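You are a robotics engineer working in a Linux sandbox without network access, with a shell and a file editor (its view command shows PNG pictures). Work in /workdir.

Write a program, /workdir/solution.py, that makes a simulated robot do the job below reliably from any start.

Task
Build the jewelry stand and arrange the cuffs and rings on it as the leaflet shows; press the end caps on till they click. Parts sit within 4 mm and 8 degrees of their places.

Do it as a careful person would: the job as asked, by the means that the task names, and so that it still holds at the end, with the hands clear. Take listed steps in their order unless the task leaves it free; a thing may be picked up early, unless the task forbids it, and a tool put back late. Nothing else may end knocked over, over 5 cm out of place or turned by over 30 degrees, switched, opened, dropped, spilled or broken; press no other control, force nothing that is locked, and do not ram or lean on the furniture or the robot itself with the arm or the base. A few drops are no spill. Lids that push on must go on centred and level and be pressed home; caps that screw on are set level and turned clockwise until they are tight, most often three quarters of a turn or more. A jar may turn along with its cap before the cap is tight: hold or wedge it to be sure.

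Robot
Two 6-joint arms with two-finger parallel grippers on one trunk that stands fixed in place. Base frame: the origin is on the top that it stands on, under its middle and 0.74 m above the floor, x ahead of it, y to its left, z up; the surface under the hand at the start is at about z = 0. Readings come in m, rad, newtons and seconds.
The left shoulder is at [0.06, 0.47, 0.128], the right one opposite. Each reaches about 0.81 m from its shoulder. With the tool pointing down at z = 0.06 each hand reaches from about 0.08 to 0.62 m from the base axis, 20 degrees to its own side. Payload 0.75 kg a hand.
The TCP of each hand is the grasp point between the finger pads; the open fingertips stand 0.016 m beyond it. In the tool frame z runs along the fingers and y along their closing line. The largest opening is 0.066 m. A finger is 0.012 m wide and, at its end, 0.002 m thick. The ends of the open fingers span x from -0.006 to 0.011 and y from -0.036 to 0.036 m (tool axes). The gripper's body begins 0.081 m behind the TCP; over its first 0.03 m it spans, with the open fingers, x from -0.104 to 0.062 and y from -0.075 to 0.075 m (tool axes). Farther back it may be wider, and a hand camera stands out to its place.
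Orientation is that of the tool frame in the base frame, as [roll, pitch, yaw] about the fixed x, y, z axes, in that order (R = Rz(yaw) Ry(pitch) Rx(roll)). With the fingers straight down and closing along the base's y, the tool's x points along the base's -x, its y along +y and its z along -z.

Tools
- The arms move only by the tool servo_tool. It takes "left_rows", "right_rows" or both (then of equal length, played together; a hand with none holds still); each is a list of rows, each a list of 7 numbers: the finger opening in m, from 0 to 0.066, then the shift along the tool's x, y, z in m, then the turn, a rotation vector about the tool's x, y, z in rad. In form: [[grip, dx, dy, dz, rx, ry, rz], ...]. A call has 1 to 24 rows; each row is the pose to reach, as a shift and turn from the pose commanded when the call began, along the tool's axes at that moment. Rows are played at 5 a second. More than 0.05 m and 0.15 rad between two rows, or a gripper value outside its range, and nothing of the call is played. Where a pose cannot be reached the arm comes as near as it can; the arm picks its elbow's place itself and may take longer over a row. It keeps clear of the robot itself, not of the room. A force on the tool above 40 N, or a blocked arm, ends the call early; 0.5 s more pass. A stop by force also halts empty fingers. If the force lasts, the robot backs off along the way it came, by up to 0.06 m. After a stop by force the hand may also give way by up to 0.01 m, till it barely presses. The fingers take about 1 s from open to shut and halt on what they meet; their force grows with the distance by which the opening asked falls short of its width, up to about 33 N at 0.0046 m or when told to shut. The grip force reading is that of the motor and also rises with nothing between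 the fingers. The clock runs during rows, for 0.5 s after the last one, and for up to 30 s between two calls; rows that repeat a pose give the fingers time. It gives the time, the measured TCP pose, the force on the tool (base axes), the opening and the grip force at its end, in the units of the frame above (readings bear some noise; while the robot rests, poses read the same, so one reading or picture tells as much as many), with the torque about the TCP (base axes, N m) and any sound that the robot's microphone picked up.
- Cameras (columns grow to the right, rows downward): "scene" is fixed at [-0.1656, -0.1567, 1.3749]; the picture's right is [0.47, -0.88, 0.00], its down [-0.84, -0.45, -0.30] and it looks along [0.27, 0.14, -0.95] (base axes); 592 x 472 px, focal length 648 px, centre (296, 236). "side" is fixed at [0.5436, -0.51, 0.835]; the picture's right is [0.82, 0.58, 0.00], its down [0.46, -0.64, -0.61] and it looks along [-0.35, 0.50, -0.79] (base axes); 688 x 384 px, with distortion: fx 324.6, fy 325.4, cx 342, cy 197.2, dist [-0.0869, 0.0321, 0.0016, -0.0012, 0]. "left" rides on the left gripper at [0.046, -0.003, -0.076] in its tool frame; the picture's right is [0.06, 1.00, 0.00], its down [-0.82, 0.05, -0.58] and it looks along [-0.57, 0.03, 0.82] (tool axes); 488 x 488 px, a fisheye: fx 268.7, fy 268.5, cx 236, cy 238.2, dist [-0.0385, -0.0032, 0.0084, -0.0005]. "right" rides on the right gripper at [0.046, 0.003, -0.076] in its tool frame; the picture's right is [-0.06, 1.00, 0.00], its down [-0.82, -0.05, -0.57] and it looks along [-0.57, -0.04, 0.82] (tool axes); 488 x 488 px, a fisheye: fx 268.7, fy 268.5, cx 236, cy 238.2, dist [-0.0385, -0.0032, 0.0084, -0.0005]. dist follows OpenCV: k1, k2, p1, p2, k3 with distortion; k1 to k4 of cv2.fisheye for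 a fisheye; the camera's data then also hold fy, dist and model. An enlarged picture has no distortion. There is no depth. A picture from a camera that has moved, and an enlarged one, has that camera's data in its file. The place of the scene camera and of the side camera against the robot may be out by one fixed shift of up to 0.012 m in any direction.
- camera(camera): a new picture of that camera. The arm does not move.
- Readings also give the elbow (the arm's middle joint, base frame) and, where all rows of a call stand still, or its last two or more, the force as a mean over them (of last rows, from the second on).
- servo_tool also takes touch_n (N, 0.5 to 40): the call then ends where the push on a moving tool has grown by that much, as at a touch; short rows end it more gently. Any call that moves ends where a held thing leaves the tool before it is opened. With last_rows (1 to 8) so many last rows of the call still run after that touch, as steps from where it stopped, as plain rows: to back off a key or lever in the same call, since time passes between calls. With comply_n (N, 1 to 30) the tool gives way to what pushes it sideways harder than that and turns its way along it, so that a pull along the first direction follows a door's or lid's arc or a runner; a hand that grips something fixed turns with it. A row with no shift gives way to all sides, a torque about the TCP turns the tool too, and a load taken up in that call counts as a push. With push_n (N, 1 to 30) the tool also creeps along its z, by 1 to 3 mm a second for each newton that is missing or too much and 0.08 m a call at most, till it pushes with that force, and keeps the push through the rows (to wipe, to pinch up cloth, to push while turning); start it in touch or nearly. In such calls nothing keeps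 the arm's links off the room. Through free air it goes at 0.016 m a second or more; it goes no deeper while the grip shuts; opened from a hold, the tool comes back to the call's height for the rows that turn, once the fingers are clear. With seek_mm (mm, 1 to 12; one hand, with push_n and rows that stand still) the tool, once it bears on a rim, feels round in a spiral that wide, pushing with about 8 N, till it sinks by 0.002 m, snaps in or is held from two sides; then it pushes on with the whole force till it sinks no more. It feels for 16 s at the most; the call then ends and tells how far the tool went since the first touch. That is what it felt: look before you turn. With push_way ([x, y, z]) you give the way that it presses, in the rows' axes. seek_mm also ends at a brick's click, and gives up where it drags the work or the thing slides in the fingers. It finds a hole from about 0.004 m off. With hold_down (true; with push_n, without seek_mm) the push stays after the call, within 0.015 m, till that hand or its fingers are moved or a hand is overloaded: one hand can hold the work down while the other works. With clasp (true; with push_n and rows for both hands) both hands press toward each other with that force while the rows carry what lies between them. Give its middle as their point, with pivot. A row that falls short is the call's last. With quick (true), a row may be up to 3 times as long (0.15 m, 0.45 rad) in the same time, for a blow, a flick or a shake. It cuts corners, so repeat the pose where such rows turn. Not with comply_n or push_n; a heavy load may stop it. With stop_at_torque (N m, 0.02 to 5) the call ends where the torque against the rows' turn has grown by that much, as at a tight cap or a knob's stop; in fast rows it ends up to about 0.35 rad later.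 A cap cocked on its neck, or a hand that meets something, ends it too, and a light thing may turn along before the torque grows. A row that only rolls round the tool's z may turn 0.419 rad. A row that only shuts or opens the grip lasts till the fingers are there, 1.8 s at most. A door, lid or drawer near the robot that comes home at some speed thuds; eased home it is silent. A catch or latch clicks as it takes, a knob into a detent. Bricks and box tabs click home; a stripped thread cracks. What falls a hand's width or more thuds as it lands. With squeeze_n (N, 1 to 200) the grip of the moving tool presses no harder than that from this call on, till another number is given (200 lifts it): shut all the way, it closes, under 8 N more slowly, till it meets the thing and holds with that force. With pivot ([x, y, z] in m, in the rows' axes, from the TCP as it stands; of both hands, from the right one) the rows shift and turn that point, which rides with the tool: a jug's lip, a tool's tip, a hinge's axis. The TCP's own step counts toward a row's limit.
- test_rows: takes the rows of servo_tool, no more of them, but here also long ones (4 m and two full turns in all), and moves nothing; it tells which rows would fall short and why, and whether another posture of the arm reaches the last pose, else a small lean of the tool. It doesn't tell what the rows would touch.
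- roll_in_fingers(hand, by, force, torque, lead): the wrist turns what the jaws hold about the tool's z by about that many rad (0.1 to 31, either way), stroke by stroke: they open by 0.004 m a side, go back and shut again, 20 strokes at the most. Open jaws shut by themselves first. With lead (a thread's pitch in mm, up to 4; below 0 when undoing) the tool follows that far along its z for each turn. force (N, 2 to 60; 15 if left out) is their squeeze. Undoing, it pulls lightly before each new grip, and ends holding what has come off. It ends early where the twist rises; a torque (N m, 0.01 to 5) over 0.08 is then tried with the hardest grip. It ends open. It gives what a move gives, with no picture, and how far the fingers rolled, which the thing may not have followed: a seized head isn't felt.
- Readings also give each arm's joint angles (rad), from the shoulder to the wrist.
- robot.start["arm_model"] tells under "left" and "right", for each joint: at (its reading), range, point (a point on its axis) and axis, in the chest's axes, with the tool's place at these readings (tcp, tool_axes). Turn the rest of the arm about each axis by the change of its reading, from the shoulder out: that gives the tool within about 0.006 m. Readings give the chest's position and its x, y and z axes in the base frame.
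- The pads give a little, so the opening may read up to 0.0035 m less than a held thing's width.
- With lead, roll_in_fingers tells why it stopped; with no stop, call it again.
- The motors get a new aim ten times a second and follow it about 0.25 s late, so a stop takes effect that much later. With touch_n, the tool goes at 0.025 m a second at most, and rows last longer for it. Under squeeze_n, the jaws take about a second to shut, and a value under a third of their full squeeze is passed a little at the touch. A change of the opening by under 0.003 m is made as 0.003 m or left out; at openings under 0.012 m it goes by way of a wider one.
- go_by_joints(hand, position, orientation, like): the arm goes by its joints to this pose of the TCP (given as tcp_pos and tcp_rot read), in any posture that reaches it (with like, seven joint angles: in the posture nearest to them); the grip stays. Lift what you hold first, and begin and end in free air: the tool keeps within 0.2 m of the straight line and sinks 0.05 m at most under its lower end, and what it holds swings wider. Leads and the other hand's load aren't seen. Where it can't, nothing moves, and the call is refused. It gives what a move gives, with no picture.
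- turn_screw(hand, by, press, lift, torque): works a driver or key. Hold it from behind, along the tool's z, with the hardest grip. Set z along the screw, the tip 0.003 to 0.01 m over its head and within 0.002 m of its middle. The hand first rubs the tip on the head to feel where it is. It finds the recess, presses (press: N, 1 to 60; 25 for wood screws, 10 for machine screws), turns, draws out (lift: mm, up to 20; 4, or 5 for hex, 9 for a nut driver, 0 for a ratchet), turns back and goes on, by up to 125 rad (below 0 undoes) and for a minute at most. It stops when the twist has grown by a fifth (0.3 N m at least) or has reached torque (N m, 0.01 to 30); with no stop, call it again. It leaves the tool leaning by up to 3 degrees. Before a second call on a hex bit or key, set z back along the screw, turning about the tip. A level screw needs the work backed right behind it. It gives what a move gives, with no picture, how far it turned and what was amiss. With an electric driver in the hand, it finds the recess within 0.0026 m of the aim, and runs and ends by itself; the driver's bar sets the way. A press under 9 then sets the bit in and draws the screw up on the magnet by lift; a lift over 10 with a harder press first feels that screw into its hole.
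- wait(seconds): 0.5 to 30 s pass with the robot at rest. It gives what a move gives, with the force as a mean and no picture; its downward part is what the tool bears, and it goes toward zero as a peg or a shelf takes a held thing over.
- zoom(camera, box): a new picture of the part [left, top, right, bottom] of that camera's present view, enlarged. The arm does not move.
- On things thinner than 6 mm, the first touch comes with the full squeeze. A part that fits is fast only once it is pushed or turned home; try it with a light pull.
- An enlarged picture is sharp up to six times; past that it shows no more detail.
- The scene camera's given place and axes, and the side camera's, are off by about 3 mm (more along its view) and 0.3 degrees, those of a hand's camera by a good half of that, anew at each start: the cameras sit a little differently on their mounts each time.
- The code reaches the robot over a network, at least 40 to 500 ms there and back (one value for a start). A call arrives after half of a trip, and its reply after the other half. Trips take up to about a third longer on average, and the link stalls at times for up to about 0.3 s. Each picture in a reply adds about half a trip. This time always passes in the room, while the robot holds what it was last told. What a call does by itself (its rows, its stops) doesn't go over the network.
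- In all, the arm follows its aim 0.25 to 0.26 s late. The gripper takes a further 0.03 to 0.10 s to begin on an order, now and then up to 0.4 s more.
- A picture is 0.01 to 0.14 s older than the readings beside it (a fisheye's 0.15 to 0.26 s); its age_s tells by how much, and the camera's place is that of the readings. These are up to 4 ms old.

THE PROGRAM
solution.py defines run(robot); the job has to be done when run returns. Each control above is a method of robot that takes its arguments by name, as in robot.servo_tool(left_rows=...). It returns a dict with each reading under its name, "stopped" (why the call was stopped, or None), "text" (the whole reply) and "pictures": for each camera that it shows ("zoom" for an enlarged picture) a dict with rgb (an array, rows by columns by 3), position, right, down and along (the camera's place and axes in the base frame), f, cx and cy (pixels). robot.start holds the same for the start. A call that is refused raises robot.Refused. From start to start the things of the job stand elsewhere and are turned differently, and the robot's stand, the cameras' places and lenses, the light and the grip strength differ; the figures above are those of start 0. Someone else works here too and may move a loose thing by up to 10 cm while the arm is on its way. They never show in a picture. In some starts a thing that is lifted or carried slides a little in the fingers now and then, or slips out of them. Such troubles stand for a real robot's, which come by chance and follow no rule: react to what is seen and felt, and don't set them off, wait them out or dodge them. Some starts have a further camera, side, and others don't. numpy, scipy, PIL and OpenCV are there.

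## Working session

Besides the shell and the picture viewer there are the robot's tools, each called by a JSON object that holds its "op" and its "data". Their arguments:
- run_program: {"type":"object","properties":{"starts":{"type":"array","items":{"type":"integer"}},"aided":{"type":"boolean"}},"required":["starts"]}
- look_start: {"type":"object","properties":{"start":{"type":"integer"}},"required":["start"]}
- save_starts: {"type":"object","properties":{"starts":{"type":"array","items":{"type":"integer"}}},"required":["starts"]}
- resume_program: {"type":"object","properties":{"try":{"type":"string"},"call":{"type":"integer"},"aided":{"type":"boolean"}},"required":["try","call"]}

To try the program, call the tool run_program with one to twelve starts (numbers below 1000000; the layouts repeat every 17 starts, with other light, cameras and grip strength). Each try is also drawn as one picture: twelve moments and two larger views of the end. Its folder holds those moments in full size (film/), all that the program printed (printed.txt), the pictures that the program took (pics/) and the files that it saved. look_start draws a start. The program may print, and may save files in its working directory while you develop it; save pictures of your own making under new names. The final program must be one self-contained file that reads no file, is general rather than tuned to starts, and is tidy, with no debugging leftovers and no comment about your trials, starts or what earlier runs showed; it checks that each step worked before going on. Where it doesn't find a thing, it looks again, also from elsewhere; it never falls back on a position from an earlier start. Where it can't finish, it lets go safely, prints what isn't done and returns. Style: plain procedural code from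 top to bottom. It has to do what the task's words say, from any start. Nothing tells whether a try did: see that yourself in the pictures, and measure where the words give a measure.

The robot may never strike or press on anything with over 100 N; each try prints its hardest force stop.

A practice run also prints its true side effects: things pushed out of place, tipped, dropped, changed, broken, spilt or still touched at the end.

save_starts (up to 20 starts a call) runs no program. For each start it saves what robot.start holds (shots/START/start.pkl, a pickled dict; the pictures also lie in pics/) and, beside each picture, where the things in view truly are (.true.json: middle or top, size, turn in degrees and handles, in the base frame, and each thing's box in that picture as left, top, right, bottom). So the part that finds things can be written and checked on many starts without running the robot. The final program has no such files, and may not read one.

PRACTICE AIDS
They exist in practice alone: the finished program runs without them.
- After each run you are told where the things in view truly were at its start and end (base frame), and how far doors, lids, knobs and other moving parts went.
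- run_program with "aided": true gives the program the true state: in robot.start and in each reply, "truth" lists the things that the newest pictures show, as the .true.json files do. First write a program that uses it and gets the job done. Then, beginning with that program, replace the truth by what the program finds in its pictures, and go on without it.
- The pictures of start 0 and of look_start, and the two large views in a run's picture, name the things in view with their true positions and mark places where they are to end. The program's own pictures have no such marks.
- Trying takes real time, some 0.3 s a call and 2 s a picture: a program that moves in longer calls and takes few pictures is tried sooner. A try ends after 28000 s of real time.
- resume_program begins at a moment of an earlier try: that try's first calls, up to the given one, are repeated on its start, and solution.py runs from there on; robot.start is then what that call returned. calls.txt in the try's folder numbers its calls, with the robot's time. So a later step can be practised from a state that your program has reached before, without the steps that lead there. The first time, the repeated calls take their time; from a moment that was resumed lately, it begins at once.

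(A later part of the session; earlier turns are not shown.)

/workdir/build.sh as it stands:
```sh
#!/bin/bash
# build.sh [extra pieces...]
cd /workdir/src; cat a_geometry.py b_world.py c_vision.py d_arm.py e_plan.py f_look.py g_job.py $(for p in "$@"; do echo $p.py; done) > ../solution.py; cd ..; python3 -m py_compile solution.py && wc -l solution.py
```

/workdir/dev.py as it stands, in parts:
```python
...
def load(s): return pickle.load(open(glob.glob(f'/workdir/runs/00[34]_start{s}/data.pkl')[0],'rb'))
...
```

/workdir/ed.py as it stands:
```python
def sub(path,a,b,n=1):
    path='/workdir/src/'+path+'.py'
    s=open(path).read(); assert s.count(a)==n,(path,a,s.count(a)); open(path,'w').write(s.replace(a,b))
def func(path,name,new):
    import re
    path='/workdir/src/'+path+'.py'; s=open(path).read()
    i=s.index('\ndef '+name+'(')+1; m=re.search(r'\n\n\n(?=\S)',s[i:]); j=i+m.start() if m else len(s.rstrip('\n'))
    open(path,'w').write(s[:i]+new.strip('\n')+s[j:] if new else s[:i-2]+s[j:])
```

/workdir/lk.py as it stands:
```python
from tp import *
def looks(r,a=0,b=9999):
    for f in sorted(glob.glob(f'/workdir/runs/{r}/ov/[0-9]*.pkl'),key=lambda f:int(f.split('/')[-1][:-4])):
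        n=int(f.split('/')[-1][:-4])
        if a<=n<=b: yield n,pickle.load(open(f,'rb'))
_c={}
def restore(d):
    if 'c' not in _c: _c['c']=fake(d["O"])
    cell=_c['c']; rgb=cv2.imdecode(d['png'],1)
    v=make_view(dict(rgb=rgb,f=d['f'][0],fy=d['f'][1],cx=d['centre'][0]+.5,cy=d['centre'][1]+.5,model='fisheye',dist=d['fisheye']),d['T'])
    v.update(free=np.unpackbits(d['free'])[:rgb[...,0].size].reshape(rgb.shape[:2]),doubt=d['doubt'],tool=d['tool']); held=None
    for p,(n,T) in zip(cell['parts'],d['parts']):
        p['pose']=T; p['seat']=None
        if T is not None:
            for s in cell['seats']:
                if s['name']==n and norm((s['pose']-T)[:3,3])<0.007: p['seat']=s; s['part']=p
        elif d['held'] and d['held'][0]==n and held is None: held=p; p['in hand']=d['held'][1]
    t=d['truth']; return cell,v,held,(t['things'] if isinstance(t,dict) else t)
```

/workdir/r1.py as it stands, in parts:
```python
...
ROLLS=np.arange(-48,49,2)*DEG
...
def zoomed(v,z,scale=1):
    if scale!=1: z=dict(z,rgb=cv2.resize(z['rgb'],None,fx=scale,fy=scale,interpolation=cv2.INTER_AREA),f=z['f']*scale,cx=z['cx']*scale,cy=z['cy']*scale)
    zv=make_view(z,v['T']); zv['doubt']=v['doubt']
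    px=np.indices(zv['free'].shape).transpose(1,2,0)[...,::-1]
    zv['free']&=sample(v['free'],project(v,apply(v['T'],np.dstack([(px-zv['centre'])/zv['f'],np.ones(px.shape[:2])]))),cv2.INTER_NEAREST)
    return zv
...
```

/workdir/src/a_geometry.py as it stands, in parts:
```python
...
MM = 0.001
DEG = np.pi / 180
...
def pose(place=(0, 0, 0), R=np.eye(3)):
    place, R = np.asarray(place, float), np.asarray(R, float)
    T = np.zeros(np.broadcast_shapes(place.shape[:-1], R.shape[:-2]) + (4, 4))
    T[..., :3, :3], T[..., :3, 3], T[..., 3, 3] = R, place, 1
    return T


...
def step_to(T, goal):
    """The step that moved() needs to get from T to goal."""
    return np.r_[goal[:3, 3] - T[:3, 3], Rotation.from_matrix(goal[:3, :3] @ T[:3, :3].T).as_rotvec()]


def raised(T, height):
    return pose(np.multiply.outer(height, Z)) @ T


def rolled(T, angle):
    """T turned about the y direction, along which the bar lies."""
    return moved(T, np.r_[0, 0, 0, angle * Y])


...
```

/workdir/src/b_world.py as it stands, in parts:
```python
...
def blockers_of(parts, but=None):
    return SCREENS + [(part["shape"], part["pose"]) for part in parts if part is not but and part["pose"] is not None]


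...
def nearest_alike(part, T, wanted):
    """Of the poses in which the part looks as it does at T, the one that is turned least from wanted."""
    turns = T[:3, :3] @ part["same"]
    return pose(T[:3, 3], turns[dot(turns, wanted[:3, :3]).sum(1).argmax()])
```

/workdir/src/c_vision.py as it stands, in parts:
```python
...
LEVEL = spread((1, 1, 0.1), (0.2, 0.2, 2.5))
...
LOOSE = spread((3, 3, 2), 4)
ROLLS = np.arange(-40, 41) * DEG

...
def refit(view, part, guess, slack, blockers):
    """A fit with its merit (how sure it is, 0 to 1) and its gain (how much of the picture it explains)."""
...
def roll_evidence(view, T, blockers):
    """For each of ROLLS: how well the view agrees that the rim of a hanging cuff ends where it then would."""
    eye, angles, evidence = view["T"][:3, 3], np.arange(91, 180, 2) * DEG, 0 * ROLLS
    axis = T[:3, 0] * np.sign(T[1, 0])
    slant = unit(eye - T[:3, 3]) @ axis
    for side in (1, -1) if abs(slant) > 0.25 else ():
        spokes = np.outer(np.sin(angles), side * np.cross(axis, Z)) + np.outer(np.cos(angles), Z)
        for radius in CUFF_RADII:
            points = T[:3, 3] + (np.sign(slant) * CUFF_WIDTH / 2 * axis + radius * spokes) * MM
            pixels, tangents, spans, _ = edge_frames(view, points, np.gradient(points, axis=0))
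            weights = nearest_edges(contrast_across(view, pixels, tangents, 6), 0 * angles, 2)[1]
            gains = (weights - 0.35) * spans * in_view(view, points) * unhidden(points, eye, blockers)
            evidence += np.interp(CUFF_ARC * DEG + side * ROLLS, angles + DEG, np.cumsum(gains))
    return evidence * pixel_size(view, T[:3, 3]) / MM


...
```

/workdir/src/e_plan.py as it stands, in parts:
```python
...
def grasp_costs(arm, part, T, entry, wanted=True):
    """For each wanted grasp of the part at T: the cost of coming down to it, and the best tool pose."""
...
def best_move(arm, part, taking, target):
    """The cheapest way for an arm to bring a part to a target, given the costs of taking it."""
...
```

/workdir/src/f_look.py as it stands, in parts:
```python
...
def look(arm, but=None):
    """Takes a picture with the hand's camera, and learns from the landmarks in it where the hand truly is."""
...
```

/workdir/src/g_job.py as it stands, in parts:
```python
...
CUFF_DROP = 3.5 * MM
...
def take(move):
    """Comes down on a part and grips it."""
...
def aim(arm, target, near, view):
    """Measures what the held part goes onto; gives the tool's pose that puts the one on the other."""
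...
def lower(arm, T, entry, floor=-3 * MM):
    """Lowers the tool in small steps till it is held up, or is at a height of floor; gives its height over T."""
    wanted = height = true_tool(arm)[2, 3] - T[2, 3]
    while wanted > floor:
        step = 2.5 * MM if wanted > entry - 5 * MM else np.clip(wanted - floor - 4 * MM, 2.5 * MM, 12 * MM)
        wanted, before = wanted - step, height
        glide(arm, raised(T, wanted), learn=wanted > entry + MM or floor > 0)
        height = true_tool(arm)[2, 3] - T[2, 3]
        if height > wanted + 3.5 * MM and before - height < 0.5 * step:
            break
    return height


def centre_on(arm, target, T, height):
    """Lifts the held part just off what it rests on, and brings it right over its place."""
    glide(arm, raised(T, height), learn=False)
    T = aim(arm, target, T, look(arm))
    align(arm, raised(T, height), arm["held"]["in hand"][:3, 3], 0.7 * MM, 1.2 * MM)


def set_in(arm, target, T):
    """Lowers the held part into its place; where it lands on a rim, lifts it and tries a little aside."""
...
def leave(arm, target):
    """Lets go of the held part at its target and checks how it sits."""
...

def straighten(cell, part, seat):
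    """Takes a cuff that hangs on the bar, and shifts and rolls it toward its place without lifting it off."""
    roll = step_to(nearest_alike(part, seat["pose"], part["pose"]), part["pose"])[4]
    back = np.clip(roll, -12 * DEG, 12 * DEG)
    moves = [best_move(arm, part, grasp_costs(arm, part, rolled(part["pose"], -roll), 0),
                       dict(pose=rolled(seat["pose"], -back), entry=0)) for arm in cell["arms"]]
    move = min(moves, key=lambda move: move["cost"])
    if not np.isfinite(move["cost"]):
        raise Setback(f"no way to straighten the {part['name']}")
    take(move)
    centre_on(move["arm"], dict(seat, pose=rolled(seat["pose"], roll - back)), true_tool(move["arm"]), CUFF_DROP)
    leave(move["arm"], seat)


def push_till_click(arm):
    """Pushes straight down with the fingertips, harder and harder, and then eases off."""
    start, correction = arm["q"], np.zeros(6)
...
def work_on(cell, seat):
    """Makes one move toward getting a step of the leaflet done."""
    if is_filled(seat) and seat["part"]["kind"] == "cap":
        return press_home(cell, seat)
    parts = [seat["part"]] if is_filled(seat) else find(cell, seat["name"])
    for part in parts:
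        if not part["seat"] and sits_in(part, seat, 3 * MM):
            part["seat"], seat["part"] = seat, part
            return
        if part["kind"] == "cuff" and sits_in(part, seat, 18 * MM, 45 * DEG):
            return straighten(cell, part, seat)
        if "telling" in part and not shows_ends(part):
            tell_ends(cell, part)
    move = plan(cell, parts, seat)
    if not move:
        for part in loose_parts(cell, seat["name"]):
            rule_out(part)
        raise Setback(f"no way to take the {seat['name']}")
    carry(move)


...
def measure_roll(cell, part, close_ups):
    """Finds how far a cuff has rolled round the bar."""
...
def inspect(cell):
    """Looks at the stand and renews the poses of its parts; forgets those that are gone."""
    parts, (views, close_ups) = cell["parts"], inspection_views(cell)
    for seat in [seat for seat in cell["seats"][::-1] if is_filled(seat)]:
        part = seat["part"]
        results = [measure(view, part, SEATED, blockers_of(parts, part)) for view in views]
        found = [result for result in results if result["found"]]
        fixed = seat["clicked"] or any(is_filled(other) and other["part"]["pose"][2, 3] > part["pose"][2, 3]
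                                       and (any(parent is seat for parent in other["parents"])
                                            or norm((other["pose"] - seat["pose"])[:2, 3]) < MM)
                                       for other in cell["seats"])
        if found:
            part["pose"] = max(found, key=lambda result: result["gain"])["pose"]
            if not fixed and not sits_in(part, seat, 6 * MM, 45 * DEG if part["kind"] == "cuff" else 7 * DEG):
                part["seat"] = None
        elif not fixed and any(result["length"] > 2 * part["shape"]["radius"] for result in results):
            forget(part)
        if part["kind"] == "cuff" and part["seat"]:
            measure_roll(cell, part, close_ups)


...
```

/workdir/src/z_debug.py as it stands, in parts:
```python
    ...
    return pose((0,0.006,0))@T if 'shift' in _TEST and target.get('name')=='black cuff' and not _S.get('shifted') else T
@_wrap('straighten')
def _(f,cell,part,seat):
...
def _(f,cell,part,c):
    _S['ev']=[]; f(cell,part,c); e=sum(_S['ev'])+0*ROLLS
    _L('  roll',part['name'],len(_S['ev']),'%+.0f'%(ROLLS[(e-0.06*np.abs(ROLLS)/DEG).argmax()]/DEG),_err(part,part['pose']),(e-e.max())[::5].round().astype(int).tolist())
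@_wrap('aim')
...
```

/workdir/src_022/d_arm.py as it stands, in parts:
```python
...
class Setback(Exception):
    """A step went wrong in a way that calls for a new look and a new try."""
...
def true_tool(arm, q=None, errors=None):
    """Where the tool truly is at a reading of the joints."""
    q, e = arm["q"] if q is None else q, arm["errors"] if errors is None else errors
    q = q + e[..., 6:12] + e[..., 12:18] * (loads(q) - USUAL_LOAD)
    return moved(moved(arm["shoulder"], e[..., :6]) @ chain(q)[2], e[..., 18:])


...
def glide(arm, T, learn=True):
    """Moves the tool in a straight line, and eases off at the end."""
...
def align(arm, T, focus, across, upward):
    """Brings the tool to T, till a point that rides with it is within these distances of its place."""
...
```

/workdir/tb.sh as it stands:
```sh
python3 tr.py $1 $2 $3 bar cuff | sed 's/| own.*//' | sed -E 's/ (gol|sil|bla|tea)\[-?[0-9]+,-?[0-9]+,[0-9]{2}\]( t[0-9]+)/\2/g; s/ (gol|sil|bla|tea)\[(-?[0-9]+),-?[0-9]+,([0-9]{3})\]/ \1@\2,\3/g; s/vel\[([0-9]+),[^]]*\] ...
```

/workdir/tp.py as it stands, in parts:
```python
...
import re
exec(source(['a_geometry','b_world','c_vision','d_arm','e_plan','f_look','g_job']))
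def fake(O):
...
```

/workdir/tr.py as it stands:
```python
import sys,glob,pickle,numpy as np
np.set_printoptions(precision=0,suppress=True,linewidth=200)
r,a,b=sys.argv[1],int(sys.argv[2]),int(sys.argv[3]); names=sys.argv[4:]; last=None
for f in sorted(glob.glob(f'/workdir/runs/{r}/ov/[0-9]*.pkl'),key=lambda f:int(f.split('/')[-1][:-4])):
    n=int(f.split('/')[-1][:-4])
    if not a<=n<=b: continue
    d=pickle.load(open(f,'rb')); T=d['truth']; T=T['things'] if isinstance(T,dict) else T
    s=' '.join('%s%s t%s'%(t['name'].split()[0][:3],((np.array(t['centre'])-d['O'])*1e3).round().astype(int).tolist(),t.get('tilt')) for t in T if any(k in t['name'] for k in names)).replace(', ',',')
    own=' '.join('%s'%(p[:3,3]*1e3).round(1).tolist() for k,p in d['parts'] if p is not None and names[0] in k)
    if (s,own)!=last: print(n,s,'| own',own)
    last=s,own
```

```bash
cd /workdir && cat > e3.py <<'E'
from ed import *
func('g_job','centre_on','''
def centre_on(arm, target, T, height):
    """Holds the part this far off what it rests on, and brings it right over its place; gives the new T."""
    glide(arm, raised(T, height), learn=False)
    T = aim(arm, target, T, look(arm))
    align(arm, raised(T, height), arm["held"]["in hand"][:3, 3], 0.7 * MM, 1.2 * MM)
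    return T
''')
func('g_job','straighten','''
def straighten(cell, part, seat):
    """Takes a cuff that hangs on the bar, and shifts and rolls it into its place without lifting it off."""
    roll = step_to(nearest_alike(part, seat["pose"], part["pose"]), part["pose"])[4]
    lean = np.clip(roll / 2, -19 * DEG, 19 * DEG)
    moves = [best_move(arm, part, grasp_costs(arm, part, rolled(part["pose"], lean - roll), 0),
                       dict(pose=rolled(seat["pose"], -lean), entry=0)) for arm in cell["arms"]]
    move = min(moves, key=lambda move: move["cost"])
    if not np.isfinite(move["cost"]):
        raise Setback(f"no way to straighten the {part['name']}")
    take(move)
    T = true_tool(move["arm"])
    for height in (9 * MM, CUFF_DROP):
        T = centre_on(move["arm"], dict(seat, pose=rolled(seat["pose"], roll - 2 * lean)), T, height)
    leave(move["arm"], seat)
''')
sub('g_job','''        if height > wanted + 3.5 * MM and''','''        if height > wanted + (5.5 if floor > 0 else 3.5) * MM and''')
sub('g_job','''18 * MM, 45 * DEG)''','''18 * MM, 60 * DEG)''')
sub('g_job','''6 * MM, 45 * DEG if''','''6 * MM, 60 * DEG if''')
sub('c_vision','ROLLS = np.arange(-40, 41) * DEG','ROLLS = np.arange(-55, 56) * DEG')
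sub('c_vision','np.arange(91, 180, 2) * DEG','np.arange(71, 200, 2) * DEG')
sub('z_debug','[::5].round()','[::10].round()')
E
python3 e3.py; export OMP_NUM_THREADS=1 OPENBLAS_NUM_THREADS=1; cat > r5.py <<'E'
from lk import *
from r1 import zoomed
import sys,os,tp
G=tp.measure_roll.__globals__
ALL=[]
for r in sys.argv[1:]:
  groups=[]; last=-99
  for n,d in looks(r):
    if os.path.exists(f'runs/{r}/ov/z{n:03d}.pkl'):
        if n-last>15: groups.append([])
        last=n; groups[-1].append((n,d))
  for g in groups:
    Z_=[]
    for n,d in g:
        cell,v,held,truth=restore(d); Z_.append(zoomed(v,pickle.load(open(f'runs/{r}/ov/z{n:03d}.pkl','rb'))['zoom']))
    out=[]
    for s in cell['seats'][5:9]:
        p=s['part']
        if p is None or p['seat'] is not s: continue
        bl=blockers_of(cell['parts'],p); level=pose(p["pose"][:3, 3], nearest_alike(p, s["pose"], p["pose"])[:3, :3])
        rs=[(v,refit(v,p,level,LEVEL,bl)) for v in Z_]; rs=[(v,x['pose']) for v,x in rs if x['support']>.4 and x['length']>2*p['shape']['radius']]
        o=[]
        for arc in (133,135,137):
            G['CUFF_ARC']=arc; e=sum(roll_evidence(v,T,bl) for v,T in rs)+0*ROLLS
            o.append('%+.0f'%(ROLLS[(e-0.06*np.abs(ROLLS)/DEG).argmax()]/DEG))
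        t=[x for x in truth if p['colour'] in x['name'] and 'cuff' in x['name']]
        out.append('%s %s /%s(%d)'%(p['colour'][:3],','.join(o),t[0]['tilt'] if t else '?',len(rs)))
    print(r,g[0][0],' | '.join(out),flush=True)
E
(python3 r5.py 028_start1022 028_start1035 026_start1030 028_start1025 > v/o1.txt & python3 r5.py 028_start1036 > v/o2.txt; wait); cat v/o1.txt v/o2.txt
```

```text
028_start1022 866 gol -5,-3,-1 /3(5) | sil -5,-3,-1 /3(6) | bla -5,-3,-1 /3(6) | tea +3,+5,+7 /6(5)
028_start1035 867 gol -3,-3,-3 /3(6) | sil -3,-5,-3 /3(6) | bla -7,-5,-3 /3(6) | tea -5,-3,-1 /3(6)
028_start1035 921 gol -1,-3,-3 /3(6) | sil -5,-7,-7 /3(6) | bla -7,-5,-3 /3(6) | tea -5,-3,-1 /3(6)
028_start1035 980 gol -5,-3,-5 /3(6) | sil -3,-7,-5 /3(6) | bla -3,-1,+1 /2(6) | tea -5,-3,-1 /3(6)
026_start1030 885 gol -21,-21,-19 /20(8) | sil -25,-25,-23 /24(12) | bla -23,-23,-25 /24(12) | tea -15,-13,-11 /13(9)
028_start1025 971 gol +0,+0,+0 /44(0) | sil +0,+0,+0 /43(2) | bla -25,-21,-19 /22(6) | tea -21,-19,-17 /14(6)
028_start1036 852 gol -15,-13,-11 /13(6) | sil -15,-13,-11 /14(6) | bla -15,-15,-13 /15(6) | tea -11,-9,-9 /8(5)
028_start1036 1000 gol -9,-7,-5 /7(6) | sil -17,-15,-13 /10(6) | bla -11,-9,-7 /9(6) | tea -5,-5,-3 /4(5)
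028_start1036 1122 gol -3,-1,+1 /1(5) | sil -13,-11,-9 /10(6) | bla -7,-5,-3 /4(6) | tea -5,-3,-1 /4(5)
028_start1036 1208 gol -3,-1,+0 /1(5) | sil -5,-3,-1 /4(6) | bla -5,-1,-1 /1(6) | tea -5,-3,-1 /4(5)
```

```bash
cd /workdir && python3 - <<'E'
from ed import *
sub('c_vision','angles + DEG, np.cumsum(gains))','angles - DEG, np.cumsum(gains))')
E
grep -n "roll \|inspect.*cuff\|PLAN.*STR\|SETBACK" runs/028_start1025/log.txt | cut -c1-260 | head -30; ./tb.sh 028_start1025 600 1100 | cut -c1-1500
```

```text
86:216 SETBACK 104 the walnut upright isn't where it was
815:1355 SETBACK 805 no way to take the silver ring
987:1710   roll teal cuff 6 -19 err[-1.1 -0.2 -0.1] tilt 19/14 [-2, -1, 0, 0, 0, -2, -4, -7, -10, -12, -16, -19, -22, -27, -32, -38, -45]
988:1710   roll black cuff 6 -27 err[-0.7  1.   0.3] tilt 27/22 [-8, -3, 0, 0, -3, -6, -9, -12, -15, -18, -24, -32, -38, -45, -52, -61, -69]
989:1710   roll silver cuff 6 -35 err[-0.3  0.2 -0.4] tilt 35/43 [0, 0, -1, -3, -4, -4, -6, -8, -9, -10, -11, -11, -10, -10, -12, -14, -19]
990:1710   roll gold cuff 3 -40 err[ 1.   0.2 -0.3] tilt 40/44 [0, -1, -3, -4, -6, -7, -9, -11, -15, -20, -25, -29, -33, -37, -40, -44, -50]
996:1710   inspect gold cuff False 0.72/0.67/7 0.73/0.60/6 0.74/0.63/4 0.72/0.58/5 0.51/0.41/7 0.59/0.55/6 0.62/0.34/6 0.67/0.63/6 [2.6 0.2 0.1] err[ 1.   0.2 -0.3] tilt 40/44
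997:1710   inspect silver cuff False 0.52/0.34/8 0.62/0.37/6 0.64/0.46/5 0.68/0.61/6 0.42/0.34/7 0.56/0.52/6 0.69/0.46/5 0.52/0.44/6 [3.  1.2 0.8] err[-0.3  0.2 -0.4] tilt 35/43
998:1710   inspect black cuff False 0.65/0.56/8 0.70/0.62/7 0.71/0.64/6 0.60/0.58/6 0.70/0.67/8 0.55/0.53/6 0.67/0.66/5 0.58/0.50/6 [ 0.1 -1.1  0.2] err[-0.7  1.   0.3] tilt 27/22
999:1710   inspect teal cuff False 0.65/0.62/7 0.68/0.64/6 0.71/0.62/6 0.67/0.58/6 0.78/0.65/4 0.74/0.68/5 0.71/0.54/5 0.70/0.63/5 [ 0.2 -0.2  0.7] err[-1.1 -0.2 -0.1] tilt 19/14
1007:1710 PLAN 1002 a STR - gold cuff [37.6 54.2 88.6][-40.   0.  90.]
1035:1755 PLAN 1029 a STR - gold cuff [38.  55.9 88.4][-28.  -0.  89.]
1052:1778 SETBACK 1045 the fingers missed the gold cuff
1058:1796 PLAN 1065 a STR - silver cuff [38.2 18.8 88.6][ 35.  -0. -91.]
1070:1829 SETBACK 1077 the fingers missed the silver cuff
1126:2049 SETBACK 1138 no silver cuff is in sight
1181:2270 SETBACK 1198 no silver cuff is in sight
1236:2472 SETBACK 1258 no silver cuff is in sight
1291:2662 SETBACK 1316 no silver cuff is in sight
1346:2865 SETBACK 1376 no silver cuff is in sight
1367:2952 SETBACK 1410 the silver cuff isn't where it was
1424:3160 SETBACK 1471 no silver cuff is in sight
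607 36 t15 t19 t9 t4 tea@37,161 t1 | 611 36 t15 t19 t9 t4 tea@36,142 t0 | 623 36 t15 t19 t9 t4 t0 | 634 35 t47 t43 t41 t20 t13 | 675 35 t47 t43 t42 t21 t13 | 717 35 t47 t43 t42 t21 t14 | 801 35 t48 t44 t42 t21 t14 | 869 35 t48 t44 t43 t21 t14 | 879 35 t48 t44 t43 t22 t14 | 1018 35 t48 t45 t43 t22 t14 | 1029 35 t49 t75 t44 t22 t14 | 1069 35 t77 t103 t76 t50 t29 | 1100 34 t114 t132 t180 t97 t66 | 
```

```bash
cd /workdir && python3 tr.py 028_start1025 430 640 bar cuff | sed 's/| own.*//' | cut -c1-200 | uniq -f1
```

```text
439 vel[36,1,98] t15 gol[36,56,95] t1 sil[-153,-399,28] t13 bla[84,-288,33] t0 tea[-37,-369,33] t0 
446 vel[36,1,98] t15 gol[35,54,93] t4 sil[-153,-399,28] t13 bla[84,-288,33] t0 tea[-37,-369,33] t0 
465 vel[36,1,98] t15 gol[35,54,93] t4 sil[34,19,151] t13 bla[84,-288,33] t0 tea[-37,-369,33] t0 
473 vel[36,1,98] t15 gol[35,54,93] t4 sil[34,18,143] t13 bla[84,-288,33] t0 tea[-37,-369,33] t0 
502 vel[36,1,98] t15 gol[36,54,93] t19 sil[36,18,94] t13 bla[84,-288,33] t0 tea[-37,-369,33] t0 
513 vel[36,1,98] t16 gol[35,54,93] t19 sil[34,19,93] t9 bla[84,-288,33] t0 tea[-37,-369,33] t0 
532 vel[36,1,98] t16 gol[35,54,93] t19 sil[34,19,93] t9 bla[34,-15,160] t2 tea[-37,-369,33] t0 
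540 vel[36,1,98] t16 gol[35,54,93] t19 sil[34,19,93] t9 bla[36,-19,143] t1 tea[-37,-369,33] t0 
577 vel[36,1,98] t16 gol[35,54,93] t19 sil[34,19,93] t9 bla[37,-17,100] t1 tea[-37,-369,33] t0 
588 vel[36,1,98] t15 gol[35,54,93] t19 sil[34,19,93] t9 bla[38,-20,93] t4 tea[-37,-369,33] t0 
607 vel[36,1,98] t15 gol[35,54,93] t19 sil[34,19,93] t9 bla[38,-20,93] t4 tea[37,-52,161] t1 
611 vel[36,1,98] t15 gol[35,54,93] t19 sil[34,19,93] t9 bla[38,-20,93] t4 tea[36,-55,142] t0 
623 vel[36,1,98] t15 gol[35,54,93] t19 sil[34,19,93] t9 bla[38,-20,93] t4 tea[35,-55,95] t0 
634 vel[35,1,98] t47 gol[34,54,92] t43 sil[36,19,92] t41 bla[34,-20,92] t20 tea[35,-54,93] t13 
```

```bash
cd /workdir && ./build.sh z_debug && grep -n "^_TEST\|^_STOP" solution.py
```

```text
2079 solution.py
2026:_STOP=0; _STATE=None
2049:_TEST=''
```

{"op": "run_program", "data": {"starts": [1042,1045,1047,1049,1052,1038,1050,1037], "aided": true}}

```text
start 1042: the program ran to its end; ended at 1535 s after 939 calls; force stops 0; side effects: none; picture: runs/029_start1042/film.png
truly, at the start (base frame, m): walnut upright middle [0.122, 0.046, 0.008], turned -13.0 degrees; walnut upright middle [0.293, 0.215, 0.064], turned -56.0 degrees; velvet bar middle [0.252, 0.278, 0.025], turned -7.0 degrees; gold cuff middle [0.227, 0.037, 0.033], turned -9.0 degrees; silver cuff middle [0.222, -0.339, 0.028], turned -131.0 degrees; black cuff middle [0.459, -0.228, 0.033], turned 118.0 degrees; teal cuff middle [0.338, -0.309, 0.033], turned -66.0 degrees; ring cone middle [0.45, -0.12, 0.047], turned -90.0 degrees; ring cone middle [0.45, -0.175, 0.047], turned -90.0 degrees; gold ring middle [0.189, -0.259, 0.014], turned 12.0 degrees; red ring middle [0.3, -0.192, 0.014], turned 62.0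 degrees; silver ring middle [0.134, 0.005, 0.005], turned -175.0 degrees; green ring middle [0.395, -0.158, 0.014], turned 162.0 degrees; pink earring dish middle [0.201, -0.182, 0.022], turned 24.0 degrees; brass end cap middle [0.214, -0.041, 0.016], turned -69.0 degrees; brass end cap middle [0.199, 0.367, 0.016], turned 51.0 degrees
truly, at the end (base frame, m): walnut upright middle [0.41, 0.146, 0.071], turned -90.0 degrees; walnut upright middle [0.41, -0.026, 0.071], turned -90.0 degrees; velvet bar middle [0.41, 0.061, 0.098], turned 90.0 degrees; gold cuff middle [0.408, 0.115, 0.093], turned -90.0 degrees; silver cuff middle [0.409, 0.076, 0.093], turned 91.0 degrees; black cuff middle [0.408, 0.043, 0.093], turned 90.0 degrees; teal cuff middle [0.409, 0.007, 0.093], turned 90.0 degrees; ring cone middle [0.333, -0.02, 0.049], turned -106.0 degrees; ring cone middle [0.333, 0.035, 0.049], turned -129.0 degrees; gold ring middle [0.333, 0.035, 0.034], turned 148.0 degrees; red ring middle [0.333, 0.034, 0.043], turned -121.0 degrees; silver ring middle [0.333, -0.02, 0.034], turned -143.0 degrees; green ring middle [0.333, -0.02, 0.043], turned -63.0 degrees; pink earring dish middle [0.339, 0.119, 0.029], turned 115.0 degrees; brass end cap middle [0.41, -0.026, 0.123], turned -90.0 degrees; brass end cap middle [0.41, 0.146, 0.123], turned 91.0 degrees
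solution.py:1907: UserWarning: Gimbal lock detected. Setting third angle to zero since it is not possible to uniquely determine all angles.
  f=globals()[name]; globals()[name]=lambda *a,**k:w(f,*a,**k)
Done: both caps clicked, and all parts are in their places.

start 1045: the program ran to its end; ended at 1581 s after 1098 calls; force stops 0; side effects: none; picture: runs/029_start1045/film.png
truly, at the start (base frame, m): walnut upright middle [0.105, 0.146, 0.008], turned 10.0 degrees; walnut upright middle [0.243, 0.083, 0.064], turned 108.0 degrees; velvet bar middle [0.36, 0.205, 0.025], turned -90.0 degrees; gold cuff middle [0.469, -0.393, 0.033], turned -165.0 degrees; silver cuff middle [0.308, -0.357, 0.033], turned 171.0 degrees; black cuff middle [0.289, -0.432, 0.028], turned 64.0 degrees; teal cuff middle [0.223, -0.246, 0.033], turned 145.0 degrees; ring cone middle [0.45, -0.22, 0.047], turned -90.0 degrees; ring cone middle [0.45, -0.275, 0.047], turned -90.0 degrees; gold ring middle [0.288, -0.196, 0.014], turned 69.0 degrees; red ring middle [0.212, -0.359, 0.014], turned 46.0 degrees; silver ring middle [0.232, -0.105, 0.014], turned -31.0 degrees; green ring middle [0.245, -0.179, 0.014], turned -46.0 degrees; pink earring dish middle [0.179, -0.041, 0.021], turned -168.0 degrees; brass end cap middle [0.311, 0.119, 0.016], turned 152.0 degrees; brass end cap middle [0.211, 0.27, 0.016], turned 101.0 degrees
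truly, at the end (base frame, m): walnut upright middle [0.41, 0.046, 0.071], turned 90.0 degrees; walnut upright middle [0.41, -0.126, 0.071], turned 90.0 degrees; velvet bar middle [0.41, -0.041, 0.098], turned -90.0 degrees; gold cuff middle [0.412, 0.014, 0.093], turned -90.0 degrees; silver cuff middle [0.412, -0.022, 0.093], turned 90.0 degrees; black cuff middle [0.411, -0.06, 0.093], turned -90.0 degrees; teal cuff middle [0.411, -0.093, 0.093], turned 91.0 degrees; ring cone middle [0.333, -0.12, 0.049], turned -107.0 degrees; ring cone middle [0.333, -0.065, 0.049], turned -148.0 degrees; gold ring middle [0.334, -0.065, 0.034], turned -36.0 degrees; red ring middle [0.333, -0.065, 0.043], turned -33.0 degrees; silver ring middle [0.333, -0.12, 0.034], turned -45.0 degrees; green ring middle [0.333, -0.119, 0.043], turned -31.0 degrees; pink earring dish middle [0.34, 0.02, 0.029], turned 6.0 degrees; brass end cap middle [0.41, -0.126, 0.123], turned 90.0 degrees; brass end cap middle [0.41, 0.046, 0.123], turned -89.0 degrees
Setback: the walnut upright isn't seen in the hand
Setback: the right hand has met something
Setback: the right hand has met something
Setback: the right hand has met something
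Setback: the right arm was stopped: stopped in row 16 (right hand): the held thing left the tool; the commanded pose is now the measured one
Setback: the teal cuff isn't where it was
Setback: the gold ring isn't where it was
Done: both caps clicked, and all parts are in their places.

start 1047: the program ran to its end; ended at 1841 s after 1125 calls; force stops 0; side effects: none; picture: runs/029_start1047/film.png
truly, at the start (base frame, m): walnut upright middle [0.305, 0.368, 0.064], turned 8.0 degrees; walnut upright middle [0.253, 0.068, 0.064], turned -11.0 degrees; velvet bar middle [0.171, 0.249, 0.023], turned -122.0 degrees; gold cuff middle [0.411, -0.394, 0.028], turned -169.0 degrees; silver cuff middle [0.282, -0.247, 0.033], turned 172.0 degrees; black cuff middle [0.297, -0.353, 0.033], turned 95.0 degrees; teal cuff middle [0.202, -0.049, 0.033], turned -134.0 degrees; ring cone middle [0.45, -0.17, 0.047], turned -90.0 degrees; ring cone middle [0.45, -0.225, 0.047], turned -90.0 degrees; gold ring middle [0.455, -0.298, 0.014], turned -44.0 degrees; red ring middle [0.221, -0.24, 0.014], turned -70.0 degrees; silver ring middle [0.335, -0.194, 0.014], turned -68.0 degrees; green ring middle [0.196, 0.019, 0.014], turned 24.0 degrees; pink earring dish middle [0.179, -0.144, 0.021], turned -74.0 degrees; brass end cap middle [0.161, 0.082, 0.007], turned -152.0 degrees; brass end cap middle [0.397, 0.37, 0.016], turned 171.0 degrees
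truly, at the end (base frame, m): walnut upright middle [0.41, 0.096, 0.071], turned 91.0 degrees; walnut upright middle [0.41, -0.075, 0.071], turned -90.0 degrees; velvet bar middle [0.41, 0.011, 0.098], turned 90.0 degrees; gold cuff middle [0.41, 0.064, 0.093], turned 90.0 degrees; silver cuff middle [0.41, 0.03, 0.093], turned 90.0 degrees; black cuff middle [0.411, -0.009, 0.093], turned -90.0 degrees; teal cuff middle [0.411, -0.046, 0.093], turned -91.0 degrees; ring cone middle [0.333, -0.07, 0.049], turned -106.0 degrees; ring cone middle [0.333, -0.015, 0.049], turned -139.0 degrees; gold ring middle [0.333, -0.015, 0.034], turned -147.0 degrees; red ring middle [0.333, -0.015, 0.043], turned -144.0 degrees; silver ring middle [0.333, -0.07, 0.034], turned 140.0 degrees; green ring middle [0.332, -0.071, 0.043], turned 99.0 degrees; pink earring dish middle [0.339, 0.071, 0.029], turned 141.0 degrees; brass end cap middle [0.41, -0.075, 0.123], turned -90.0 degrees; brass end cap middle [0.41, 0.096, 0.123], turned 91.0 degrees
Setback: the velvet bar isn't where it was
Setback: no way to take the silver ring
Not done: teal cuff

start 1049: the program ran to its end; ended at 1875 s after 1196 calls; force stops 0; side effects: none; picture: runs/029_start1049/film.png
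truly, at the start (base frame, m): walnut upright middle [0.374, 0.235, 0.03], turned 179.0 degrees; walnut upright middle [0.261, 0.33, 0.017], turned 0.0 degrees; velvet bar middle [0.317, 0.369, 0.025], turned -2.0 degrees; gold cuff middle [0.306, -0.288, 0.033], turned -148.0 degrees; silver cuff middle [0.392, -0.273, 0.033], turned 168.0 degrees; black cuff middle [0.147, -0.208, 0.024], turned 150.0 degrees; teal cuff middle [0.286, -0.379, 0.028], turned 45.0 degrees; ring cone middle [0.45, -0.17, 0.047], turned -90.0 degrees; ring cone middle [0.45, -0.225, 0.047], turned -90.0 degrees; gold ring middle [0.236, -0.245, 0.014], turned 41.0 degrees; red ring middle [0.193, -0.16, 0.014], turned -109.0 degrees; silver ring middle [0.468, -0.342, 0.014], turned -92.0 degrees; green ring middle [0.146, -0.118, 0.005], turned 76.0 degrees; pink earring dish middle [0.241, -0.049, 0.022], turned -26.0 degrees; brass end cap middle [0.235, 0.193, 0.016], turned -15.0 degrees; brass end cap middle [0.201, 0.289, 0.016], turned -131.0 degrees
truly, at the end (base frame, m): walnut upright middle [0.41, -0.076, 0.071], turned -90.0 degrees; walnut upright middle [0.409, 0.096, 0.071], turned 90.0 degrees; velvet bar middle [0.41, 0.011, 0.098], turned 90.0 degrees; gold cuff middle [0.412, 0.064, 0.093], turned -90.0 degrees; silver cuff middle [0.413, 0.029, 0.093], turned -90.0 degrees; black cuff middle [0.413, -0.008, 0.093], turned -90.0 degrees; teal cuff middle [0.411, -0.046, 0.093], turned -90.0 degrees; ring cone middle [0.333, -0.069, 0.049], turned -107.0 degrees; ring cone middle [0.333, -0.015, 0.049], turned -142.0 degrees; gold ring middle [0.334, -0.015, 0.034], turned 55.0 degrees; red ring middle [0.332, -0.015, 0.043], turned 142.0 degrees; silver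 ring middle [0.333, -0.069, 0.034], turned 36.0 degrees; green ring middle [0.334, -0.07, 0.043], turned -151.0 degrees; pink earring dish middle [0.338, 0.07, 0.029], turned 11.0 degrees; brass end cap middle [0.409, 0.096, 0.123], turned -90.0 degrees; brass end cap middle [0.41, -0.076, 0.123], turned -89.0 degrees
Done: both caps clicked, and all parts are in their places.

start 1052: the program ran to its end; ended at 1401 s after 906 calls; force stops 0; side effects: none; picture: runs/029_start1052/film.png
truly, at the start (base frame, m): walnut upright middle [0.398, 0.313, 0.064], turned 170.0 degrees; walnut upright middle [0.333, 0.3, 0.064], turned 166.0 degrees; velvet bar middle [0.059, 0.139, 0.016], turned 97.0 degrees; gold cuff middle [0.21, -0.256, 0.033], turned -120.0 degrees; silver cuff middle [0.267, -0.318, 0.028], turned 173.0 degrees; black cuff middle [0.159, -0.021, 0.024], turned 86.0 degrees; teal cuff middle [0.394, -0.341, 0.028], turned -40.0 degrees; ring cone middle [0.45, -0.12, 0.047], turned -90.0 degrees; ring cone middle [0.45, -0.175, 0.047], turned -90.0 degrees; gold ring middle [0.46, -0.26, 0.014], turned 7.0 degrees; red ring middle [0.331, -0.125, 0.014], turned -167.0 degrees; silver ring middle [0.24, -0.122, 0.014], turned -166.0 degrees; green ring middle [0.447, -0.21, 0.014], turned 16.0 degrees; pink earring dish middle [0.246, 0.013, 0.022], turned 93.0 degrees; brass end cap middle [0.243, -0.052, 0.016], turned -71.0 degrees; brass end cap middle [0.257, 0.38, 0.016], turned 168.0 degrees
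truly, at the end (base frame, m): walnut upright middle [0.41, -0.026, 0.071], turned 90.0 degrees; walnut upright middle [0.41, 0.146, 0.071], turned 90.0 degrees; velvet bar middle [0.41, 0.06, 0.098], turned -90.0 degrees; gold cuff middle [0.412, 0.114, 0.093], turned 90.0 degrees; silver cuff middle [0.412, 0.077, 0.093], turned 90.0 degrees; black cuff middle [0.412, 0.043, 0.093], turned 90.0 degrees; teal cuff middle [0.411, 0.006, 0.093], turned -90.0 degrees; ring cone middle [0.333, -0.019, 0.049], turned -106.0 degrees; ring cone middle [0.333, 0.035, 0.049], turned -168.0 degrees; gold ring middle [0.333, 0.035, 0.034], turned -84.0 degrees; red ring middle [0.332, 0.036, 0.043], turned 87.0 degrees; silver ring middle [0.333, -0.02, 0.034], turned -119.0 degrees; green ring middle [0.332, -0.02, 0.043], turned -117.0 degrees; pink earring dish middle [0.339, 0.119, 0.029], turned 75.0 degrees; brass end cap middle [0.41, -0.026, 0.123], turned -90.0 degrees; brass end cap middle [0.41, 0.146, 0.123], turned 89.0 degrees
Done: both caps clicked, and all parts are in their places.

start 1038: the program ran to its end; ended at 2016 s after 644 calls; force stops 0; side effects: none; picture: runs/029_start1038/film.png
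truly, at the start (base frame, m): walnut upright middle [0.349, 0.213, 0.064], turned -122.0 degrees; walnut upright middle [0.28, 0.272, 0.027], turned 10.0 degrees; velvet bar middle [0.346, 0.354, 0.025], turned 159.0 degrees; gold cuff middle [0.318, -0.344, 0.033], turned 30.0 degrees; silver cuff middle [0.177, -0.214, 0.033], turned 162.0 degrees; black cuff middle [0.135, -0.065, 0.028], turned -109.0 degrees; teal cuff middle [0.134, -0.003, 0.028], turned 106.0 degrees; ring cone middle [0.4, -0.17, 0.047], turned -90.0 degrees; ring cone middle [0.4, -0.225, 0.047], turned -90.0 degrees; gold ring middle [0.02, -0.205, 0.005], turned -98.0 degrees; red ring middle [0.248, -0.162, 0.014], turned 28.0 degrees; silver ring middle [0.082, 0.099, 0.005], turned 54.0 degrees; green ring middle [0.17, -0.368, 0.014], turned -62.0 degrees; pink earring dish middle [0.103, -0.154, 0.013], turned 128.0 degrees; brass end cap middle [0.146, 0.262, 0.016], turned 21.0 degrees; brass end cap middle [0.174, 0.333, 0.016], turned 68.0 degrees
truly, at the end (base frame, m): walnut upright middle [0.359, -0.075, 0.071], turned -90.0 degrees; walnut upright middle [0.36, 0.097, 0.071], turned -90.0 degrees; velvet bar middle [0.294, 0.498, 0.016], turned -167.0 degrees; gold cuff middle [0.318, -0.344, 0.033], turned 30.0 degrees; silver cuff middle [0.177, -0.214, 0.033], turned 162.0 degrees; black cuff middle [0.135, -0.065, 0.028], turned -109.0 degrees; teal cuff middle [0.134, -0.003, 0.028], turned 106.0 degrees; ring cone middle [0.4, -0.17, 0.047], turned -90.0 degrees; ring cone middle [0.4, -0.225, 0.047], turned -90.0 degrees; gold ring middle [0.02, -0.205, 0.005], turned -98.0 degrees; red ring middle [0.248, -0.162, 0.014], turned 28.0 degrees; silver ring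 middle [0.082, 0.099, 0.005], turned 54.0 degrees; green ring middle [0.17, -0.368, 0.014], turned -62.0 degrees; pink earring dish middle [0.103, -0.154, 0.013], turned 128.0 degrees; brass end cap middle [0.146, 0.262, 0.016], turned 21.0 degrees; brass end cap middle [0.174, 0.333, 0.016], turned 68.0 degrees
Setback: the left arm was stopped: stopped in row 13 (left hand): the held thing left the tool; the commanded pose is now the measured one
Setback: no velvet bar is in sight
Setback: no velvet bar is in sight
Setback: no velvet bar is in sight
Setback: no velvet bar is in sight
Setback: no velvet bar is in sight
Setback: no velvet bar is in sight
Setback: no velvet bar is in sight
Setback: no velvet bar is in sight
Not done: velvet bar, gold cap, gold cap, gold cuff, silver cuff, black cuff, teal cuff, walnut cone, walnut cone, gold ring, silver ring, red ring, green ring, pink dish

start 1050: the program ran to its end; ended at 1295 s after 769 calls; force stops 0; side effects: none; picture: runs/029_start1050/film.png
truly, at the start (base frame, m): walnut upright middle [0.204, 0.262, 0.064], turned -75.0 degrees; walnut upright middle [0.284, 0.398, 0.064], turned 87.0 degrees; velvet bar middle [0.36, 0.305, 0.025], turned -90.0 degrees; gold cuff middle [0.385, -0.151, 0.033], turned -73.0 degrees; silver cuff middle [0.235, 0.187, 0.033], turned 36.0 degrees; black cuff middle [0.273, -0.083, 0.033], turned -179.0 degrees; teal cuff middle [0.192, -0.152, 0.028], turned -94.0 degrees; ring cone middle [0.45, -0.12, 0.047], turned -90.0 degrees; ring cone middle [0.45, -0.175, 0.047], turned -90.0 degrees; gold ring middle [0.187, -0.28, 0.014], turned 42.0 degrees; red ring middle [0.301, -0.32, 0.014], turned -32.0 degrees; silver ring middle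 [0.434, -0.316, 0.014], turned 121.0 degrees; green ring middle [0.474, -0.211, 0.014], turned -97.0 degrees; pink earring dish middle [0.174, 0.057, 0.019], turned -152.0 degrees; brass end cap middle [0.163, 0.189, 0.012], turned -81.0 degrees; brass end cap middle [0.228, 0.404, 0.016], turned -54.0 degrees
truly, at the end (base frame, m): walnut upright middle [0.409, 0.146, 0.071], turned -90.0 degrees; walnut upright middle [0.41, -0.026, 0.071], turned -90.0 degrees; velvet bar middle [0.409, 0.059, 0.098], turned -90.0 degrees; gold cuff middle [0.41, 0.113, 0.093], turned -90.0 degrees; silver cuff middle [0.411, 0.078, 0.093], turned -90.0 degrees; black cuff middle [0.411, 0.042, 0.093], turned -90.0 degrees; teal cuff middle [0.411, 0.005, 0.093], turned 90.0 degrees; ring cone middle [0.333, -0.02, 0.049], turned -102.0 degrees; ring cone middle [0.333, 0.035, 0.049], turned -122.0 degrees; gold ring middle [0.332, 0.034, 0.034], turned 176.0 degrees; red ring middle [0.333, 0.035, 0.043], turned 149.0 degrees; silver ring middle [0.333, -0.02, 0.034], turned -76.0 degrees; green ring middle [0.333, -0.02, 0.043], turned 99.0 degrees; pink earring dish middle [0.339, 0.119, 0.029], turned -10.0 degrees; brass end cap middle [0.41, -0.026, 0.123], turned 91.0 degrees; brass end cap middle [0.409, 0.146, 0.123], turned -90.0 degrees
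Done: both caps clicked, and all parts are in their places.

start 1037: the program ran to its end; ended at 2172 s after 1528 calls; force stops 0; side effects: none; picture: runs/029_start1037/film.png
truly, at the start (base frame, m): walnut upright middle [0.299, 0.368, 0.064], turned 59.0 degrees; walnut upright middle [0.433, 0.373, 0.064], turned 38.0 degrees; velvet bar middle [0.36, 0.305, 0.025], turned -90.0 degrees; gold cuff middle [0.356, -0.174, 0.033], turned -170.0 degrees; silver cuff middle [0.269, 0.055, 0.033], turned -164.0 degrees; black cuff middle [0.315, -0.197, 0.033], turned 0.0 degrees; teal cuff middle [0.17, -0.197, 0.028], turned 108.0 degrees; ring cone middle [0.45, -0.12, 0.047], turned -90.0 degrees; ring cone middle [0.45, -0.175, 0.047], turned -90.0 degrees; gold ring middle [0.335, -0.289, 0.014], turned -168.0 degrees; red ring middle [0.446, -0.309, 0.014], turned -136.0 degrees; silver ring middle [0.152, 0.01, 0.005], turned 13.0 degrees; green ring middle [0.173, -0.25, 0.005], turned -41.0 degrees; pink earring dish middle [0.251, 0.257, 0.022], turned -106.0 degrees; brass end cap middle [0.163, 0.239, 0.012], turned 133.0 degrees; brass end cap middle [0.216, 0.347, 0.016], turned 165.0 degrees
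truly, at the end (base frame, m): 
Setback: the left arm was stopped: stopped in row 7 (left hand): the held thing left the tool; the commanded pose is now the measured one
Setback: the gold cap lies the other way round
Setback: the gold cap isn't where it was
Setback: the gold cap lies the other way round
Setback: the gold cap lies the other way round
Setback: the gold cap lies the other way round
Setback: the gold cap doesn't go in
Setback: the gold cap doesn't go in
Setback: the gold cap doesn't go in
Setback: the gold cap doesn't go in
Setback: the gold cap doesn't go in
Setback: the gold cap doesn't go in
Not done: gold cap, gold cuff, silver cuff, black cuff, teal cuff, walnut cone, walnut cone, gold ring, silver ring, red ring, green ring, pink dish
```

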